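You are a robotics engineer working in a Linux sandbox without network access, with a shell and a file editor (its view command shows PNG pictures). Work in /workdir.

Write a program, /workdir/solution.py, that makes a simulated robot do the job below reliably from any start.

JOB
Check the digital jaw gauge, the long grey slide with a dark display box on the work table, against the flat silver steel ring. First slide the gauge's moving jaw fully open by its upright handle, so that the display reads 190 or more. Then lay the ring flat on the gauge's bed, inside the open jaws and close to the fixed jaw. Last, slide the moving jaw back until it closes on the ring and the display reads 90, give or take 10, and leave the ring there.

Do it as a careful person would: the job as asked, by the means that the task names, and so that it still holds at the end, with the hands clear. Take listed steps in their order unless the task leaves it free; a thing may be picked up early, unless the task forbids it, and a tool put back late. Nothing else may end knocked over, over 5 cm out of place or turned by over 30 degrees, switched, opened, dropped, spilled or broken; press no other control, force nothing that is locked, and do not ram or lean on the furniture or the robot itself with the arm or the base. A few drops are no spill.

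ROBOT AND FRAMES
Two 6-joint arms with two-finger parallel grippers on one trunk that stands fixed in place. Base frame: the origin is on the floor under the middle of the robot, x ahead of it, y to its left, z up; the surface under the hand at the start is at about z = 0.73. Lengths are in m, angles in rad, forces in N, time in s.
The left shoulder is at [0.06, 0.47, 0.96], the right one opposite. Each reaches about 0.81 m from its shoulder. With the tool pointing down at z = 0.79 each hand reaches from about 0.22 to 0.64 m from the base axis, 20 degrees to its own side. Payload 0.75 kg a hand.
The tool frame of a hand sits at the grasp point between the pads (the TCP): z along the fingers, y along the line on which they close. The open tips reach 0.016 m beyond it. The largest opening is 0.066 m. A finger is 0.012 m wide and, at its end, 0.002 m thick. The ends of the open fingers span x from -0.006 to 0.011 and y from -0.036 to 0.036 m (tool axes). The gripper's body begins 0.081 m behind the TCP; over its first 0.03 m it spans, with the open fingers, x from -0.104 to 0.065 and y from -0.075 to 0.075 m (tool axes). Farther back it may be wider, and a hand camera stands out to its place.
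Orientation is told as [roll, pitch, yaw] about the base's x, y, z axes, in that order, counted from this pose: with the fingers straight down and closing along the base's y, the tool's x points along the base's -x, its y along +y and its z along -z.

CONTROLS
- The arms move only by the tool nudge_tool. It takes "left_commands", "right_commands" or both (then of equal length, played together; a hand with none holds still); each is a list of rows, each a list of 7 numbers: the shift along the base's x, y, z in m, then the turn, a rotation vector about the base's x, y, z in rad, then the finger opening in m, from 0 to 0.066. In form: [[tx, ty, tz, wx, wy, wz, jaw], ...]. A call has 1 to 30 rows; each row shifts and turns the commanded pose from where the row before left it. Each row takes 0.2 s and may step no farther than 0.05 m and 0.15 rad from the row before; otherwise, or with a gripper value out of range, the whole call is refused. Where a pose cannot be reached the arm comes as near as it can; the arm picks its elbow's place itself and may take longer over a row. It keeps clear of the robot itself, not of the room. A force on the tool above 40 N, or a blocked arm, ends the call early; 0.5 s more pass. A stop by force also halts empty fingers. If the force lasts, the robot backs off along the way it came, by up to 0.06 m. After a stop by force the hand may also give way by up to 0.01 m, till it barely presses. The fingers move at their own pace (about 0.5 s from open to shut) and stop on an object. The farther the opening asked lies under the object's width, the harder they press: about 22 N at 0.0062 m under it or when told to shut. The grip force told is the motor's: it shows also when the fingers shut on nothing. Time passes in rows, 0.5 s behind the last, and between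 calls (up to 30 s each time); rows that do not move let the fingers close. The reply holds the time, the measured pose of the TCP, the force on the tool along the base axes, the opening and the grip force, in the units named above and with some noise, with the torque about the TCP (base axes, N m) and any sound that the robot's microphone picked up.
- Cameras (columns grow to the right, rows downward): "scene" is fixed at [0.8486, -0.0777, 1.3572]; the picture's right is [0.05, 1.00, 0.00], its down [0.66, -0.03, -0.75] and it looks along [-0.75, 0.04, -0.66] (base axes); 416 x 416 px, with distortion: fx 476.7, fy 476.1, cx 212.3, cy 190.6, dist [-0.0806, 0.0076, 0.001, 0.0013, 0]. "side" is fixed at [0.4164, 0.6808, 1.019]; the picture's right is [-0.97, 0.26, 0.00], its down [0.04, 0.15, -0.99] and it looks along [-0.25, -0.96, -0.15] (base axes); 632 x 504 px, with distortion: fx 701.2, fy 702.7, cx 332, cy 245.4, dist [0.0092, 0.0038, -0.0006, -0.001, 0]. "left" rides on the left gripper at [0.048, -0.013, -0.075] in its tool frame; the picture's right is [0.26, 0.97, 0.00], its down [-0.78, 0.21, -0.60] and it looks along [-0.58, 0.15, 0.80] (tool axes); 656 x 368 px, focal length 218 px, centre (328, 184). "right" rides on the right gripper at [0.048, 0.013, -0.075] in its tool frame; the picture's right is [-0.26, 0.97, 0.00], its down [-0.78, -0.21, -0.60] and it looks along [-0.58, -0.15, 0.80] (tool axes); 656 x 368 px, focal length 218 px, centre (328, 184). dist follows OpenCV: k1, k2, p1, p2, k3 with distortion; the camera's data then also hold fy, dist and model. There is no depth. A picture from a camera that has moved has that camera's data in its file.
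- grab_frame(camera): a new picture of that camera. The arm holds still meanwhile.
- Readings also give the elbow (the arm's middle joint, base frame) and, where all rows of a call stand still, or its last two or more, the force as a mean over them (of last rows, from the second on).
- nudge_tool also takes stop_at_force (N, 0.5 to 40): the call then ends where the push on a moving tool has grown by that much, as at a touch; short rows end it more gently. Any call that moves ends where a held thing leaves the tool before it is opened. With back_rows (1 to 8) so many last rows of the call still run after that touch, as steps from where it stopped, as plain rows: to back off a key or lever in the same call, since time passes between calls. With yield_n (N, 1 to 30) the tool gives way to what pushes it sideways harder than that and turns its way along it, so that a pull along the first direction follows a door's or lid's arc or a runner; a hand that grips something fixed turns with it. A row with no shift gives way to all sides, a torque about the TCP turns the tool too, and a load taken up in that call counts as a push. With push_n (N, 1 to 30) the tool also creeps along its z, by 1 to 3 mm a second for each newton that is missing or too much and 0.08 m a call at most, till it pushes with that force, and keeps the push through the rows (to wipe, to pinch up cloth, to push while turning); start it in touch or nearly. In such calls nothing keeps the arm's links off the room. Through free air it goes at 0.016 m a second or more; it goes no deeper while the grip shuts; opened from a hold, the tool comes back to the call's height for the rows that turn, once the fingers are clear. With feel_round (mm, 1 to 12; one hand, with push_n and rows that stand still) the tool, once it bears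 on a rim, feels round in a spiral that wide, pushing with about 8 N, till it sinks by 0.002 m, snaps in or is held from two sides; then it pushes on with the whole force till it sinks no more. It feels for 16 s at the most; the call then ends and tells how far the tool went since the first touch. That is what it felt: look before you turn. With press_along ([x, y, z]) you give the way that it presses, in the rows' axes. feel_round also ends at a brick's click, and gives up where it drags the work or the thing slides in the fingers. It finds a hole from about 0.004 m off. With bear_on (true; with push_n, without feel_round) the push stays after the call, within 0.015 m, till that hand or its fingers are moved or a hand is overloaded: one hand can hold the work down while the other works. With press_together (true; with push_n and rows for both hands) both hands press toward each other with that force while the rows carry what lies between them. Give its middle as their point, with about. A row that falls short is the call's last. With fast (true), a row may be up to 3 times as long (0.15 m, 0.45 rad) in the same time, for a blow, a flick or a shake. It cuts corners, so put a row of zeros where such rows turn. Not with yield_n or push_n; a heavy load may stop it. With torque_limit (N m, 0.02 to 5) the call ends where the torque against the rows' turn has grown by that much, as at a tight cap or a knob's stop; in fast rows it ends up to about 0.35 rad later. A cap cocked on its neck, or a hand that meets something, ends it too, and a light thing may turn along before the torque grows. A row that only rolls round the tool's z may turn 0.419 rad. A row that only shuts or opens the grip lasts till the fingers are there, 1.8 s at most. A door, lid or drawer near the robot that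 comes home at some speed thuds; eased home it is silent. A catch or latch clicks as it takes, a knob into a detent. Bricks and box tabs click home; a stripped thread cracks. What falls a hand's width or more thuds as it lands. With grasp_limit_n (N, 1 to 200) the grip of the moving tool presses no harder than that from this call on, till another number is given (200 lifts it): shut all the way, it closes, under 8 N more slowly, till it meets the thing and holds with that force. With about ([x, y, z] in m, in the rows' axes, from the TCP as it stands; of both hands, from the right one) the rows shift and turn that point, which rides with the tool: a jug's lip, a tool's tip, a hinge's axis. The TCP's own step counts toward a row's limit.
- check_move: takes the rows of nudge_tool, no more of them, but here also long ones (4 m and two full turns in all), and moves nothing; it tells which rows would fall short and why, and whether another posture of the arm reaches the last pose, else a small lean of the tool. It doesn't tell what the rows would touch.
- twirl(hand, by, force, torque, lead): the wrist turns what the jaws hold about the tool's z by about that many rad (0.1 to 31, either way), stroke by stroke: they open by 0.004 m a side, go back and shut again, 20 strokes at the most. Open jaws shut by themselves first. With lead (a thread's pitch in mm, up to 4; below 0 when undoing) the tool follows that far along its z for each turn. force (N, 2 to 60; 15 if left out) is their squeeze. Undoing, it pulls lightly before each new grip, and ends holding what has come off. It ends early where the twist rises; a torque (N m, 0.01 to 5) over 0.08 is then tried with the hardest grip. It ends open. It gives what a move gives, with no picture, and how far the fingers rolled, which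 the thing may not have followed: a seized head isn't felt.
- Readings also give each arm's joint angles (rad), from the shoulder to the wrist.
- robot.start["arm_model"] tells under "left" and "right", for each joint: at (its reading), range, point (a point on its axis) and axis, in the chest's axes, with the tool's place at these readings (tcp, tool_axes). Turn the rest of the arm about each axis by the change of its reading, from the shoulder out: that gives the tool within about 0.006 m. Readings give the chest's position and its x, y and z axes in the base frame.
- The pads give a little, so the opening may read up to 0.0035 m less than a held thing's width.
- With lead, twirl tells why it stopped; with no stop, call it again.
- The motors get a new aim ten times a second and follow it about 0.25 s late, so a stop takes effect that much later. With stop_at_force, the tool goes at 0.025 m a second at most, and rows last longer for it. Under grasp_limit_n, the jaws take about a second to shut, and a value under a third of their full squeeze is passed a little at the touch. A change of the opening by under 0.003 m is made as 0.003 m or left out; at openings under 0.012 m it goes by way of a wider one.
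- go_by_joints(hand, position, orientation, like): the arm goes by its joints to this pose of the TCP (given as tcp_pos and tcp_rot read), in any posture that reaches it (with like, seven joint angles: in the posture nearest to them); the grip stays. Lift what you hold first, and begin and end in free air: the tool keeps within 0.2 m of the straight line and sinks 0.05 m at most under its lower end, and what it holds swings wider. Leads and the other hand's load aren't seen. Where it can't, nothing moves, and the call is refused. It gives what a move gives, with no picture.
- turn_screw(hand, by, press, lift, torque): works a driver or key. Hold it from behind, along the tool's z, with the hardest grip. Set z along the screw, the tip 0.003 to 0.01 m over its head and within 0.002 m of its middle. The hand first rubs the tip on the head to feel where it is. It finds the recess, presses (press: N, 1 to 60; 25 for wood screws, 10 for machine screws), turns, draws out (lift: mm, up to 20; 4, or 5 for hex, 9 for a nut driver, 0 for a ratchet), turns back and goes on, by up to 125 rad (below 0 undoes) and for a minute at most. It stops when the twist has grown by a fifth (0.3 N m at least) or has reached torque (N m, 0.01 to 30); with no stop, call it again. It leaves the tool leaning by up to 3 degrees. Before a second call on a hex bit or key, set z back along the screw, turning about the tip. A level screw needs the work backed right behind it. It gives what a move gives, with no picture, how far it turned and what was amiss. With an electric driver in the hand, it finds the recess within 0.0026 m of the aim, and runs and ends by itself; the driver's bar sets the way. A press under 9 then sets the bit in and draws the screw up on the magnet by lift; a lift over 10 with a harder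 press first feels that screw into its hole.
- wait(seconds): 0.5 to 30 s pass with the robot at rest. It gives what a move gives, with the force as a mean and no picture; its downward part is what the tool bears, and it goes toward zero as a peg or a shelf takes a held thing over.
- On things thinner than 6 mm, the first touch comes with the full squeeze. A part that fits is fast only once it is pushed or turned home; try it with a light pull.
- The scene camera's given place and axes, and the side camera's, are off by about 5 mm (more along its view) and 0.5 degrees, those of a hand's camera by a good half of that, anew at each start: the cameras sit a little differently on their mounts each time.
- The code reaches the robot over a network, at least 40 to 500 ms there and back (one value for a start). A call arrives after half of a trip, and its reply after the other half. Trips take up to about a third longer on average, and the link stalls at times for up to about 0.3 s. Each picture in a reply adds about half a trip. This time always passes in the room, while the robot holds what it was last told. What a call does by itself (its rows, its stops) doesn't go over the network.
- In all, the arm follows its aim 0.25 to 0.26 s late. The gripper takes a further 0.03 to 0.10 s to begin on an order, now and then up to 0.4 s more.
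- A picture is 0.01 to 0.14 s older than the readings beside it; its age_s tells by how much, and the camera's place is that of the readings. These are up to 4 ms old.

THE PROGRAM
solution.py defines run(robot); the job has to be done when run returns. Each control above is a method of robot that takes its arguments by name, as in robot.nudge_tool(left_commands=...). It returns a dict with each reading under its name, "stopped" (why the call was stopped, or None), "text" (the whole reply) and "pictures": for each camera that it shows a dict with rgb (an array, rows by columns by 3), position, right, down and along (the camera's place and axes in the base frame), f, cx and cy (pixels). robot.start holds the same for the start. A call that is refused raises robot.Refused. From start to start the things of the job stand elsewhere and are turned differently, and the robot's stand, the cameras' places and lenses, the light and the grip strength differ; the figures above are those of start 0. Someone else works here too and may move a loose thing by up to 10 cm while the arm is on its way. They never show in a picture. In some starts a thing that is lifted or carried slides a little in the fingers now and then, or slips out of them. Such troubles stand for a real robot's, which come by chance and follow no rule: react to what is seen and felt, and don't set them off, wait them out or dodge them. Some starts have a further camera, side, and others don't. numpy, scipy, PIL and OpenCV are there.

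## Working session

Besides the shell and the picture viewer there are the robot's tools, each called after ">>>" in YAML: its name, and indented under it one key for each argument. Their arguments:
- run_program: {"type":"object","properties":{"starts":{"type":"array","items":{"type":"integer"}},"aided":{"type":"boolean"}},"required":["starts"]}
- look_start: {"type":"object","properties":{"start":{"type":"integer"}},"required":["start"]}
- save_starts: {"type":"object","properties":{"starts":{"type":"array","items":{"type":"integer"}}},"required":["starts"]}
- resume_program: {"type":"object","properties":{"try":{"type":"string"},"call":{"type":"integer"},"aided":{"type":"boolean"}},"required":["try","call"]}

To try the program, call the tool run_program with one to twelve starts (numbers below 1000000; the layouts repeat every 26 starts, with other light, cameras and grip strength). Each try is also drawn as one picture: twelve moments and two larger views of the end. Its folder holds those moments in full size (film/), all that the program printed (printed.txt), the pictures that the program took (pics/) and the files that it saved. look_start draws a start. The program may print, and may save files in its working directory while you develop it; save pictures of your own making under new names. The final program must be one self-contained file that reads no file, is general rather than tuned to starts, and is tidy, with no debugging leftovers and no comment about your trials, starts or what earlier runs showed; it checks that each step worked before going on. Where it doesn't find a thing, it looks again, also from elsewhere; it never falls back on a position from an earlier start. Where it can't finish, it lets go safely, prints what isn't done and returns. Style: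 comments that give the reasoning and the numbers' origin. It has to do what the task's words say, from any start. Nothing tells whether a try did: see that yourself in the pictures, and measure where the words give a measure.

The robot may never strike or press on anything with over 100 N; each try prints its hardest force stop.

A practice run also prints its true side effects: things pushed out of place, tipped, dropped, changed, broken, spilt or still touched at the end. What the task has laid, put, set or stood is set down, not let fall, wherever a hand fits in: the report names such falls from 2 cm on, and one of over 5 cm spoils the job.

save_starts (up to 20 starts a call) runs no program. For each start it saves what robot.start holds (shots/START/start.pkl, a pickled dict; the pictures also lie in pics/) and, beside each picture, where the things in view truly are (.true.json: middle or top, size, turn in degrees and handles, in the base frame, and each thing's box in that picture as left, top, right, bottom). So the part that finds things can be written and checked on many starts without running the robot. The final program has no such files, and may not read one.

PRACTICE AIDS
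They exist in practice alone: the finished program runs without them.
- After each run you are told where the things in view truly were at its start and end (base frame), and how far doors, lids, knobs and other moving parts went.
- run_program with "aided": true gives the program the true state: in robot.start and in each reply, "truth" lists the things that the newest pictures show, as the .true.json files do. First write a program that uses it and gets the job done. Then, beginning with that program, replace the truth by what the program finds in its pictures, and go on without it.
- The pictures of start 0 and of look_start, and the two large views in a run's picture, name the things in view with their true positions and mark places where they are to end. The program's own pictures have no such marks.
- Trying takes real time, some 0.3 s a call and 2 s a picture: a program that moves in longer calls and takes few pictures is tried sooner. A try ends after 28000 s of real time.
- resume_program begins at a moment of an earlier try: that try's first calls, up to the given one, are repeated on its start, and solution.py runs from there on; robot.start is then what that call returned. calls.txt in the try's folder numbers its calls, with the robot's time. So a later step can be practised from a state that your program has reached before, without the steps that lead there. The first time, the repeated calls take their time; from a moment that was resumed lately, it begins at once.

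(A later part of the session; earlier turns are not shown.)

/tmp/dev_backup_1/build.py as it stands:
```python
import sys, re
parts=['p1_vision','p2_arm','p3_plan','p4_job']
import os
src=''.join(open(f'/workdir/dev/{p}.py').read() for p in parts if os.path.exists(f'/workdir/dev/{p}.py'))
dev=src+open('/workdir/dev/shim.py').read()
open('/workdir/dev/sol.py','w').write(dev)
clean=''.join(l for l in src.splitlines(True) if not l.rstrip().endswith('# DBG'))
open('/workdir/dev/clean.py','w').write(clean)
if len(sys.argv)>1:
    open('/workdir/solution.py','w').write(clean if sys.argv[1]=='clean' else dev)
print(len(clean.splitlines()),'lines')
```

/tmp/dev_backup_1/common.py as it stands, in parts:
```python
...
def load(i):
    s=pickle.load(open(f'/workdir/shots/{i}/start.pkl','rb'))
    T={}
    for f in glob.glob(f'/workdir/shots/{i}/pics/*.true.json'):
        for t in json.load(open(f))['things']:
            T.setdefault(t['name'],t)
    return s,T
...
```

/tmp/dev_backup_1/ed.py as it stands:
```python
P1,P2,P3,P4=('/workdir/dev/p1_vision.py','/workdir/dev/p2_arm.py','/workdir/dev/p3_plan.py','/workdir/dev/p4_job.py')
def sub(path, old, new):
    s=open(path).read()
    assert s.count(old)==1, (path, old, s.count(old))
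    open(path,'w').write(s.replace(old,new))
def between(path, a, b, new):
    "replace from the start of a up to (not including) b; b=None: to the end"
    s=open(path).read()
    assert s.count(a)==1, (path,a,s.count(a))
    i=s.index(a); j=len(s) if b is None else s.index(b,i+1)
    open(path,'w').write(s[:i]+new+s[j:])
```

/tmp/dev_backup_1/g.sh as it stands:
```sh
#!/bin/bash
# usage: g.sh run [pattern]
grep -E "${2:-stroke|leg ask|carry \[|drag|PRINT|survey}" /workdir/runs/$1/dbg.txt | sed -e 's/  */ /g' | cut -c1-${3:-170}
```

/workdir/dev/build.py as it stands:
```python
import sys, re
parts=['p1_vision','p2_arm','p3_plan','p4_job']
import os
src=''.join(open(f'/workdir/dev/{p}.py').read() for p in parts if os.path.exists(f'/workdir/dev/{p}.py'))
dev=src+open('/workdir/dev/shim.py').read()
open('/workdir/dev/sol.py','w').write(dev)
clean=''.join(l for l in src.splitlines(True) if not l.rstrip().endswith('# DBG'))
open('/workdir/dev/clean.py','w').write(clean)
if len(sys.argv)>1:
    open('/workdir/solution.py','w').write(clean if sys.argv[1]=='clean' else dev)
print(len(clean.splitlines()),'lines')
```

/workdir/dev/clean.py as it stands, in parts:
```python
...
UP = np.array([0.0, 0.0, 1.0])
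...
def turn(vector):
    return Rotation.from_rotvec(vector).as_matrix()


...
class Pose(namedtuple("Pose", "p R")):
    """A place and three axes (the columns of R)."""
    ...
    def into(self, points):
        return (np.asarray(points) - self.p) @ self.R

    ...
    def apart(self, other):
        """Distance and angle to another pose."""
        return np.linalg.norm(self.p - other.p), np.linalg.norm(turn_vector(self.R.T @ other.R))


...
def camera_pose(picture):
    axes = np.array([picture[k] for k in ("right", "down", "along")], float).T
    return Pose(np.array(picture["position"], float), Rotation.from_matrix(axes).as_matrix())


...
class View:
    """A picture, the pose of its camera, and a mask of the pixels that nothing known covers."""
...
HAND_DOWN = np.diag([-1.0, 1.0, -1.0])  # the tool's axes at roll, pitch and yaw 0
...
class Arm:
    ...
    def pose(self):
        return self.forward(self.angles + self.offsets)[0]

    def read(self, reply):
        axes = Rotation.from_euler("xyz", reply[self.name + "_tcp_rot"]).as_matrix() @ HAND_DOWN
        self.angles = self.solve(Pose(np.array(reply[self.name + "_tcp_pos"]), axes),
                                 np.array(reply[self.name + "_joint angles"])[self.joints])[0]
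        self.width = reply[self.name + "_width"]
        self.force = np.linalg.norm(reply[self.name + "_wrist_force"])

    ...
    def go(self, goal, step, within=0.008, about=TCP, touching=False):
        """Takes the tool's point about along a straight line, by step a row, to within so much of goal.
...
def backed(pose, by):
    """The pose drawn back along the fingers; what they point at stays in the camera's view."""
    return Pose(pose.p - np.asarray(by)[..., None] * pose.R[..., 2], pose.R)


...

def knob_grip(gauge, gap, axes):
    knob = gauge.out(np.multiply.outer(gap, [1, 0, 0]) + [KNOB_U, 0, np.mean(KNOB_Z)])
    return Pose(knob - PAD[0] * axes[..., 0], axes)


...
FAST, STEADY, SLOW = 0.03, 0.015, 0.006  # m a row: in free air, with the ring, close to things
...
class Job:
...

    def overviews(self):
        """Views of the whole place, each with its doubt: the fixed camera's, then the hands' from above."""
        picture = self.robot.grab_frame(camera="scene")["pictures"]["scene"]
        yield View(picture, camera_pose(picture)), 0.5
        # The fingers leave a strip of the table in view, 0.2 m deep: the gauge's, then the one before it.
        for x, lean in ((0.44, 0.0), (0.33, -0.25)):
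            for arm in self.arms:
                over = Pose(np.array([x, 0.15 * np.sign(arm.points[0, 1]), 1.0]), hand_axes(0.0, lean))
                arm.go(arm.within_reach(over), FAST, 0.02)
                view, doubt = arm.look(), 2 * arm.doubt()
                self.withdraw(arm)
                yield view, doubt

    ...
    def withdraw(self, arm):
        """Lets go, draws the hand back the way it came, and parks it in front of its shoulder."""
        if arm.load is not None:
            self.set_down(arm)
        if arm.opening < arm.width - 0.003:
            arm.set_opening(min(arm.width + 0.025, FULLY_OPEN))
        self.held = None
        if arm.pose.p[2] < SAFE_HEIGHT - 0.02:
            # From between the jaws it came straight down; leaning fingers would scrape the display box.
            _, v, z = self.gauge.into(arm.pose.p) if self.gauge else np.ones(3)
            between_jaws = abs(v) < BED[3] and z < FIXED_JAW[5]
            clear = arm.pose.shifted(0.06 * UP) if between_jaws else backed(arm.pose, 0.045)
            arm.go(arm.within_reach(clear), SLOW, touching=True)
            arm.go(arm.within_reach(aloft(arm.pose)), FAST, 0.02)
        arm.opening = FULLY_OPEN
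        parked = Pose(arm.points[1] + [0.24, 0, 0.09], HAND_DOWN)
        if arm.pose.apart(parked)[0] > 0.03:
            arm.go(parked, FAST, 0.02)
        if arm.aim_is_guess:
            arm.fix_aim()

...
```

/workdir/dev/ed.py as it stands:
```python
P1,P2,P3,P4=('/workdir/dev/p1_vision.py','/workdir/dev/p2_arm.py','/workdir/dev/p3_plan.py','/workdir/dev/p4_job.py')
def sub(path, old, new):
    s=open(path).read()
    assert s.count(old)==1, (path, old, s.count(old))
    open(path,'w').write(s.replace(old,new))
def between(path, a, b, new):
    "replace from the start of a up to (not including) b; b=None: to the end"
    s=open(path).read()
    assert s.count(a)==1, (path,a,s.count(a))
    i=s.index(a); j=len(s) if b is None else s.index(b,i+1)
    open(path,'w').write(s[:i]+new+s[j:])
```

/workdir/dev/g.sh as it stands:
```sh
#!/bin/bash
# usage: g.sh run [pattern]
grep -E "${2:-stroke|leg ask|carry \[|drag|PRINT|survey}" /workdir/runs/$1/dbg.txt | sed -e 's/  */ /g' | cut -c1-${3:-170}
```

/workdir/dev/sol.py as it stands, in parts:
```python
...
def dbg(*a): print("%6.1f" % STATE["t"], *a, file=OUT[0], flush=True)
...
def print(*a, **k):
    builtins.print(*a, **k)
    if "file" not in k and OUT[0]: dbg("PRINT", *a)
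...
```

View /workdir/dev/a.png

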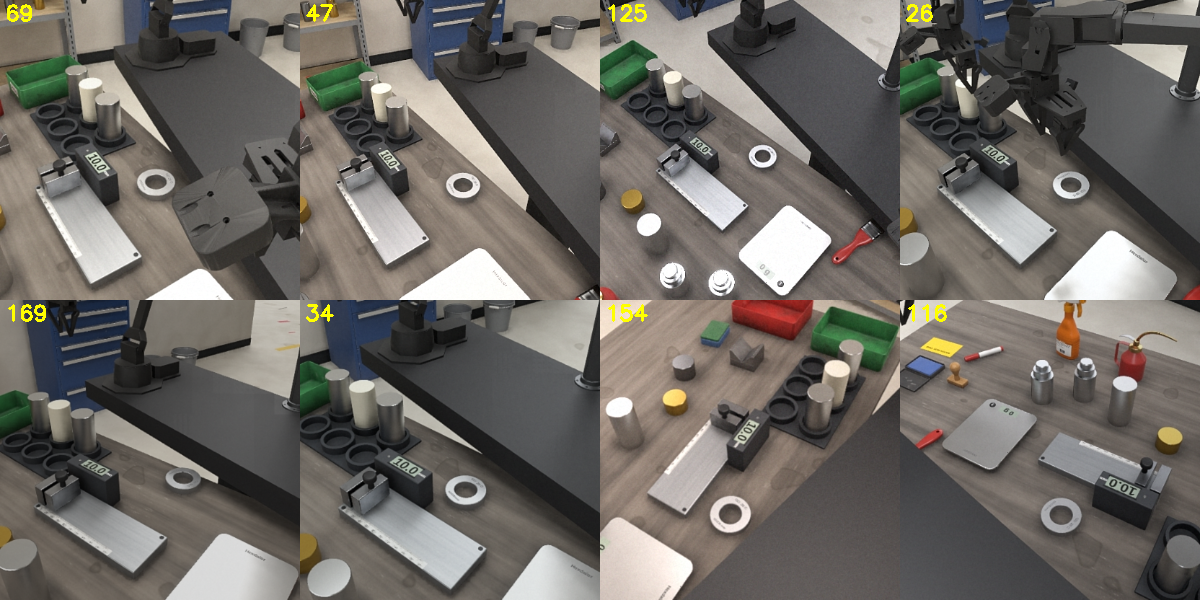

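```bash
cd /workdir; export OMP_NUM_THREADS=1; python3 - <<'E'
import sys; sys.path.insert(0,'dev')
from ed import *
sub(P4,'''    def overviews(self):
        """Views of the whole place, each with its doubt: the fixed camera's, then the hands' from above."""
        picture = self.robot.grab_frame(camera="scene")["pictures"]["scene"]
        yield View(picture, camera_pose(picture)), 0.5
''','''    def scene_view(self):
        """A view from the fixed camera. A hand within 0.18 m of its axis swings in over the slab meanwhile."""
        camera = camera_pose(self.robot.start["pictures"]["scene"])
        in_the_way = [arm for arm in self.arms if np.linalg.norm(camera.into(backed(arm.pose, 0.12).p)[:2]) < 0.18]
        for arm in in_the_way:
            arm.go(parking(arm, 1.4), FAST, 0.02)
        picture = self.robot.grab_frame(camera="scene")["pictures"]["scene"]
        for arm in in_the_way:
            self.withdraw(arm)
        return View(picture, camera)

    def overviews(self):
        """Views of the whole place, each with its doubt: the fixed camera's, then the hands' from above."""
        yield self.scene_view(), 0.5
''')
sub(P4,'''        parked = Pose(arm.points[1] + [0.24, 0, 0.09], HAND_DOWN)
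        if arm.pose.apart(parked)[0] > 0.03:
            arm.go(parked, FAST, 0.02)
''','''        if arm.pose.apart(parking(arm))[0] > 0.03:
            arm.go(parking(arm), FAST, 0.02)
''')
sub(P3,'''def knob_grip(''','''def parking(arm, inwards=0.0):
    """A pose in front of the arm's shoulder, out of the other's way; or swung in from there by an angle."""
    swing = turn(-np.sign(arm.points[1, 1]) * inwards * UP)
    return Pose(arm.points[1] + swing @ [0.24, 0, 0.09], swing @ HAND_DOWN)


def knob_grip(''')
E
python3 dev/build.py dev; python3 - <<'E'
import json,glob,pickle,numpy as np
L=pickle.load(open('/workdir/runs/032_start169/log.pkl','rb'))
for n,k,r in L:
    if 'scene' in (r.get('pictures') or {}): p=r['pictures']['scene']; print(n,p['position'],p['along'])
E
```

```text
1333 lines
start [0.7275 0.4525 1.2843] [-0.5506 -0.6597 -0.5115]
grab_frame [0.7275 0.4525 1.2843] [-0.5506 -0.6597 -0.5115]
grab_frame [0.7275 0.4525 1.2843] [-0.5506 -0.6597 -0.5115]
grab_frame [0.7275 0.4525 1.2843] [-0.5506 -0.6597 -0.5115]
grab_frame [0.7275 0.4525 1.2843] [-0.5506 -0.6597 -0.5115]
grab_frame [0.7275 0.4525 1.2843] [-0.5506 -0.6597 -0.5115]
grab_frame [0.7275 0.4525 1.2843] [-0.5506 -0.6597 -0.5115]
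```

>>> run_program:
  starts: [182,69]
  aided: true

```text
start 182: the program ran to its end; ended at 275 s after 148 calls; force stops 0; side effects: none; picture: runs/034_start182/film.png
truly, at the start (base frame, m): sliding gauge jaw middle [0.449, -0.098, 0.782], slid to 0.19 (shut 0.0, open 0.2); ring gauge middle [0.234, 0.041, 0.739], turned -1.0 degrees; jaw gauge bed top [0.441, -0.067, 0.752], turned 103.0 degrees; aluminium blank middle [0.294, -0.268, 0.801], turned 90.0 degrees; nylon blank middle [0.317, -0.363, 0.801], turned 90.0 degrees; blank tray middle [0.364, -0.352, 0.745], turned 103.0 degrees; aluminium blank middle [0.339, -0.459, 0.801], turned 90.0 degrees; brass slug middle [0.616, -0.067, 0.75], turned 90.0 degrees; digital kitchen scale middle [0.325, 0.296, 0.739], turned 103.0 degrees; steel v-block middle [0.607, -0.336, 0.758], turned 107.0 degrees; stepped pin middle [0.529, 0.303, 0.792], turned 90.0 degrees; aluminium blank middle [0.611, 0.086, 0.793], turned 90.0 degrees; digital kitchen scale tare button middle [0.396, 0.369, 0.749], slid to -0.0 (shut 0.0, open 0.002); steel slug middle [0.702, -0.17, 0.755], turned 90.0 degrees; stepped pin middle [0.62, 0.221, 0.792], turned 90.0 degrees
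truly, at the end (base frame, m): sliding gauge jaw middle [0.43, -0.021, 0.782], slid to 0.1105 (shut 0.0, open 0.2); ring gauge middle [0.443, -0.077, 0.761], turned 19.0 degrees; jaw gauge bed top [0.441, -0.067, 0.752], turned 103.0 degrees; aluminium blank middle [0.339, -0.459, 0.801], turned 90.0 degrees; nylon blank middle [0.317, -0.363, 0.801], turned 90.0 degrees; aluminium blank middle [0.294, -0.268, 0.801], turned 90.0 degrees; digital kitchen scale middle [0.325, 0.296, 0.739], turned 103.0 degrees; blank tray middle [0.364, -0.352, 0.745], turned 103.0 degrees; green parts bin middle [0.416, -0.617, 0.765], turned 105.0 degrees; chip brush middle [0.128, 0.393, 0.738], turned -177.0 degrees; stepped pin middle [0.529, 0.303, 0.792], turned 90.0 degrees
truly, parts that move: sliding gauge jaw slides from 0 (shut) to 200 (open) mm: 190 at the start, -0 to 190.8 on the way, 110.5 at the end; digital kitchen scale tare button slides from 0 (shut) to 2 (open) mm: -0 at the start, -0 to -0 on the way, -0 at the end
Done: the jaw is closed on the ring, at a gap of 90 mm.

start 69: the program ran to its end; ended at 235 s after 142 calls; force stops 1, the hardest at 40 N; side effects: none; picture: runs/034_start69/film.png
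truly, at the start (base frame, m): sliding gauge jaw middle [0.449, -0.048, 0.782], slid to 0.19 (shut 0.0, open 0.2); ring gauge middle [0.241, -0.004, 0.739], turned 89.0 degrees; jaw gauge bed top [0.441, -0.017, 0.752], turned 103.0 degrees; aluminium blank middle [0.294, -0.218, 0.801], turned 90.0 degrees; nylon blank middle [0.317, -0.313, 0.801], turned 90.0 degrees; digital kitchen scale middle [0.325, 0.346, 0.739], turned 103.0 degrees; blank tray middle [0.364, -0.302, 0.745], turned 103.0 degrees; aluminium blank middle [0.611, 0.136, 0.793], turned 90.0 degrees; aluminium blank middle [0.339, -0.409, 0.801], turned 90.0 degrees; stepped pin middle [0.529, 0.353, 0.792], turned 90.0 degrees; brass slug middle [0.616, -0.017, 0.75], turned 90.0 degrees; digital kitchen scale tare button middle [0.396, 0.419, 0.749], slid to -0.0 (shut 0.0, open 0.002); stepped pin middle [0.62, 0.271, 0.792], turned 90.0 degrees; steel v-block middle [0.607, -0.286, 0.758], turned 107.0 degrees; steel slug middle [0.702, -0.12, 0.755], turned 90.0 degrees
truly, at the end (base frame, m): sliding gauge jaw middle [0.43, 0.029, 0.782], slid to 0.1107 (shut 0.0, open 0.2); ring gauge middle [0.447, -0.026, 0.761], turned 140.0 degrees; jaw gauge bed top [0.441, -0.017, 0.752], turned 103.0 degrees; aluminium blank middle [0.339, -0.409, 0.801], turned 90.0 degrees; nylon blank middle [0.317, -0.313, 0.801], turned 90.0 degrees; digital kitchen scale middle [0.325, 0.346, 0.739], turned 103.0 degrees; chip brush middle [0.128, 0.443, 0.738], turned -177.0 degrees; green parts bin middle [0.416, -0.567, 0.765], turned 105.0 degrees; stepped pin middle [0.529, 0.353, 0.792], turned 90.0 degrees; aluminium blank middle [0.294, -0.218, 0.801], turned 90.0 degrees; blank tray middle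 [0.364, -0.302, 0.745], turned 103.0 degrees
truly, parts that move: sliding gauge jaw slides from 0 (shut) to 200 (open) mm: 190 at the start, -0 to 190.3 on the way, 110.7 at the end; digital kitchen scale tare button slides from 0 (shut) to 2 (open) mm: -0 at the start, -0 to -0 on the way, -0 at the end
Looking again, since stopped in row 3 (left hand): the force on the tool passed its limit at 40 N (the readings are from after the stop); the commanded pose is now the measured one
Done: the jaw is closed on the ring, at a gap of 86 mm.
```

```bash
cd /workdir; for s in 182 69; do dev/g.sh 034_start$s "survey|PRINT" 150 | sed -e 's/tilt \[[^]]*\]//'; done; python3 - <<'E'
import cv2,glob,numpy as np
a=[]
for s in (182,69):
    fs=sorted(glob.glob(f'/workdir/runs/034_start{s}/pics/*scene.png'))
    a+=[cv2.resize(cv2.imread(f),(330,330)) for f in (fs[1],fs[-1])]
cv2.imwrite('/workdir/dev/a.png',np.hstack(a))
E
```

```text
 15.5 survey gap q 0.67 12.0
 15.5 survey ring q 0.92 [208. 176.9 -4. ] [0.2255 0.0379 0.748 ]  gap 11.0 TRUE ring [206.8 177.4 -4. ] tilt 0 gap 10.0
 60.9 survey gap q 0.69 138.0
 60.9 survey ring q 0.93 [208. 177.3 -4.1] [0.2252 0.0378 0.7479]  gap 137.3 TRUE ring [206.8 177.4 -4. ] tilt 0 gap 137.7
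 102.4 survey gap q 0.65 198.0
 102.4 survey ring q 0.93 [207.8 177.2 -4.2] [0.2253 0.0377 0.7478]  gap 197.9 TRUE ring [206.8 177.4 -4. ] tilt 0 gap 200.0
 163.9 survey gap q 0.64 198.0
 163.9 survey ring q 0.92 [ 66.8 172.8 -5. ] [ 0.2615 -0.0987 0.747 ]  gap 197.9 TRUE ring [ 65. 172.2 -4. ] tilt 0 gap 200.0
 234.7 survey gap q 0.63 200.0
 234.7 survey ring q 0.84 [48.3 1.2 14.5] [ 0.4328 -0.0779 0.7665]  gap 198.3 TRUE ring [52.1 0.7 18. ] tilt 0 gap 200.0
 275.1 survey gap q 0.63 90.0
 275.1 survey ring q 0.54 [45.3 0.9 17.9] [ 0.4338 -0.0808 0.7699]  gap 89.5 TRUE ring [44.8 0.3 18. ] tilt 0 gap 89.5
 275.1 PRINT Done: the jaw is closed on the ring, at a gap of 90 mm.
 14.9 survey gap q 0.55 8.0
 14.9 survey ring q 0.94 [114. 192.9 -3.9] [ 0.2381 -0.017 0.7481]  gap 7.7 TRUE ring [112.7 191.9 -4. ] tilt 0 gap 10.0
 49.3 survey gap q 0.56 72.0
 49.3 survey ring q 0.94 [113.9 192.7 -4.1] [ 0.2383 -0.017 0.7479]  gap 72.2 TRUE ring [112.7 191.9 -4. ] tilt 0 gap 75.2
 86.3 survey gap q 0.61 198.0
 86.3 survey ring q 0.94 [114. 192.8 -4. ] [ 0.2382 -0.017 0.748 ]  gap 198.1 TRUE ring [112.7 191.9 -4. ] tilt 0 gap 200.0
 131.6 survey gap q 0.61 198.0
 131.6 survey ring q 0.95 [180.4 167.9 -4. ] [0.2467 0.0534 0.748 ]  gap 198.1 TRUE ring [178.8 167.4 -4. ] tilt 0 gap 200.0
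 193.9 survey gap q 0.63 198.0
 193.9 survey ring q 0.88 [51.5 -1.3 12.6] [ 0.4416 -0.0318 0.7646]  gap 198.2 TRUE ring [55.3 -3.1 18. ] tilt 0 gap 200.0
 216.9 PRINT Looking again, since stopped in row 3 (left hand): the force on the tool passed its limit at 40 N (the readings are from after the stop);
 235.4 survey gap q 0.51 86.0
 235.4 survey ring q 0.78 [45.2 -2.9 17.1] [ 0.4447 -0.0375 0.7691]  gap 86.3 TRUE ring [44.9 -3.8 18. ] tilt 0 gap 89.3
 235.4 PRINT Done: the jaw is closed on the ring, at a gap of 86 mm.
```

View /workdir/dev/a.png

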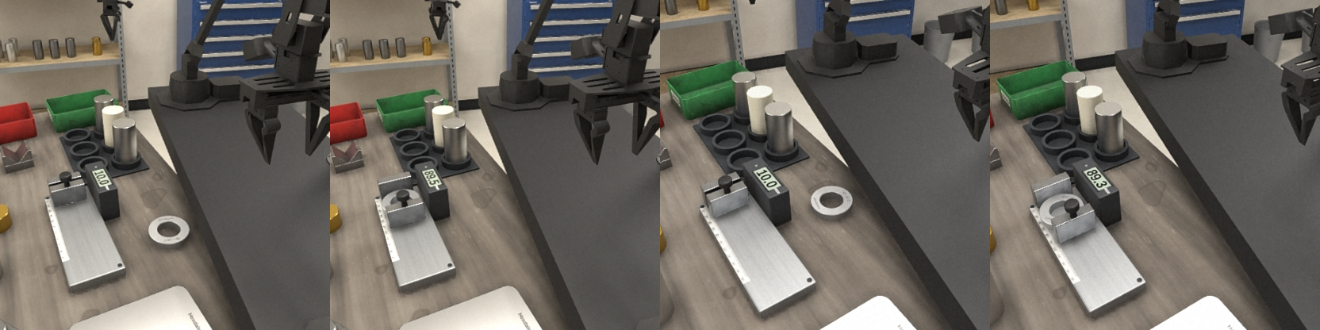

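```bash
cd /workdir; python3 - <<'E'
import glob,re,numpy as np
R=[]
for f in sorted(glob.glob('/workdir/runs/*/dbg.txt')):
    n=f.split('/')[-2]
    if int(n[:3])<18: continue
    for l in open(f):
        m=re.search(r'survey ring q ([\d.]+).* gap ([\d.]+)\s+TRUE ring.* gap ([\d.]+)',l)
        if m and float(m.group(1))>0.45: R.append((float(m.group(2)),float(m.group(3)),float(m.group(1)),n))
c=[r for r in R if 85<r[1]<92]; o=[r for r in R if r[1]>199]
print('closed',len(c),'measured',np.percentile([r[0] for r in c],[0,5,50,95,100]),'err',np.percentile([r[0]-r[1] for r in c],[0,5,50,95,100]).round(1),'ring q',np.percentile([r[2] for r in c],[0,5,50]))
print('open',len(o),'measured',np.percentile([r[0] for r in o],[0,5,50,95,100]))
print(sorted(c)[-4:]); print(sorted(o)[:4])
E
```

```text
closed 71 measured [78.   86.85 89.4  90.55 92.  ] err [-10.4  -1.    0.3   1.1   2.5] ring q [0.49 0.71 0.84]
open 257 measured [197.9  198.18 200.4  201.1  201.2 ]
[(90.6, 89.6, 0.73, '023_start3'), (90.6, 89.9, 0.64, '020_start50'), (90.7, 90.2, 0.84, '022_start71'), (92.0, 89.5, 0.85, '018_start44')]
[(197.9, 200.0, 0.92, '034_start182'), (197.9, 200.0, 0.93, '034_start182'), (198.0, 200.0, 0.83, '018_start37'), (198.0, 200.0, 0.89, '018_start34')]
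```

```bash
cd /workdir; python3 - <<'E'
import glob,re,numpy as np
for f in sorted(glob.glob('/workdir/runs/*/dbg.txt')):
    n=f.split('/')[-2]
    if int(n[:3])<18: continue
    L=open(f).read().split('\n')
    for i,l in enumerate(L):
        m=re.search(r'survey ring q ([\d.]+).* gap ([\d.]+)\s+TRUE ring.* gap ([\d.]+)',l)
        if m and abs(float(m.group(2))-float(m.group(3)))>2.6: print(n,m.groups(),[x.strip()[:60] for x in L[i-3:i] if 'survey gap' in x])
E
```

```text
018_start34 ('0.79', '78.0', '88.4') []
020_start47 ('0.97', '7.1', '10.0') ['8.7 survey gap q 0.59 6.0']
020_start47 ('0.97', '134.3', '137.1') ['48.8 survey gap q 0.61 134.0']
022_start69 ('0.94', '104.4', '107.2') ['46.0 survey gap q 0.57 104.0']
034_start69 ('0.94', '72.2', '75.2') ['49.3 survey gap q 0.56 72.0']
034_start69 ('0.78', '86.3', '89.3') ['235.4 survey gap q 0.51 86.0']
```

```bash
cd /workdir; python3 dev/build.py clean; python3 -c "import ast;ast.parse(open('solution.py').read())"; awk 'length>120' solution.py | wc -l; grep -c "dbg\|DBG\|truth\|open(\|pickle" solution.py; cp solution.py dev/final_b.py; md5sum solution.py
```

```text
1333 lines
0
0
16114d1517fc9585c78262208fb0485a  solution.py
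```

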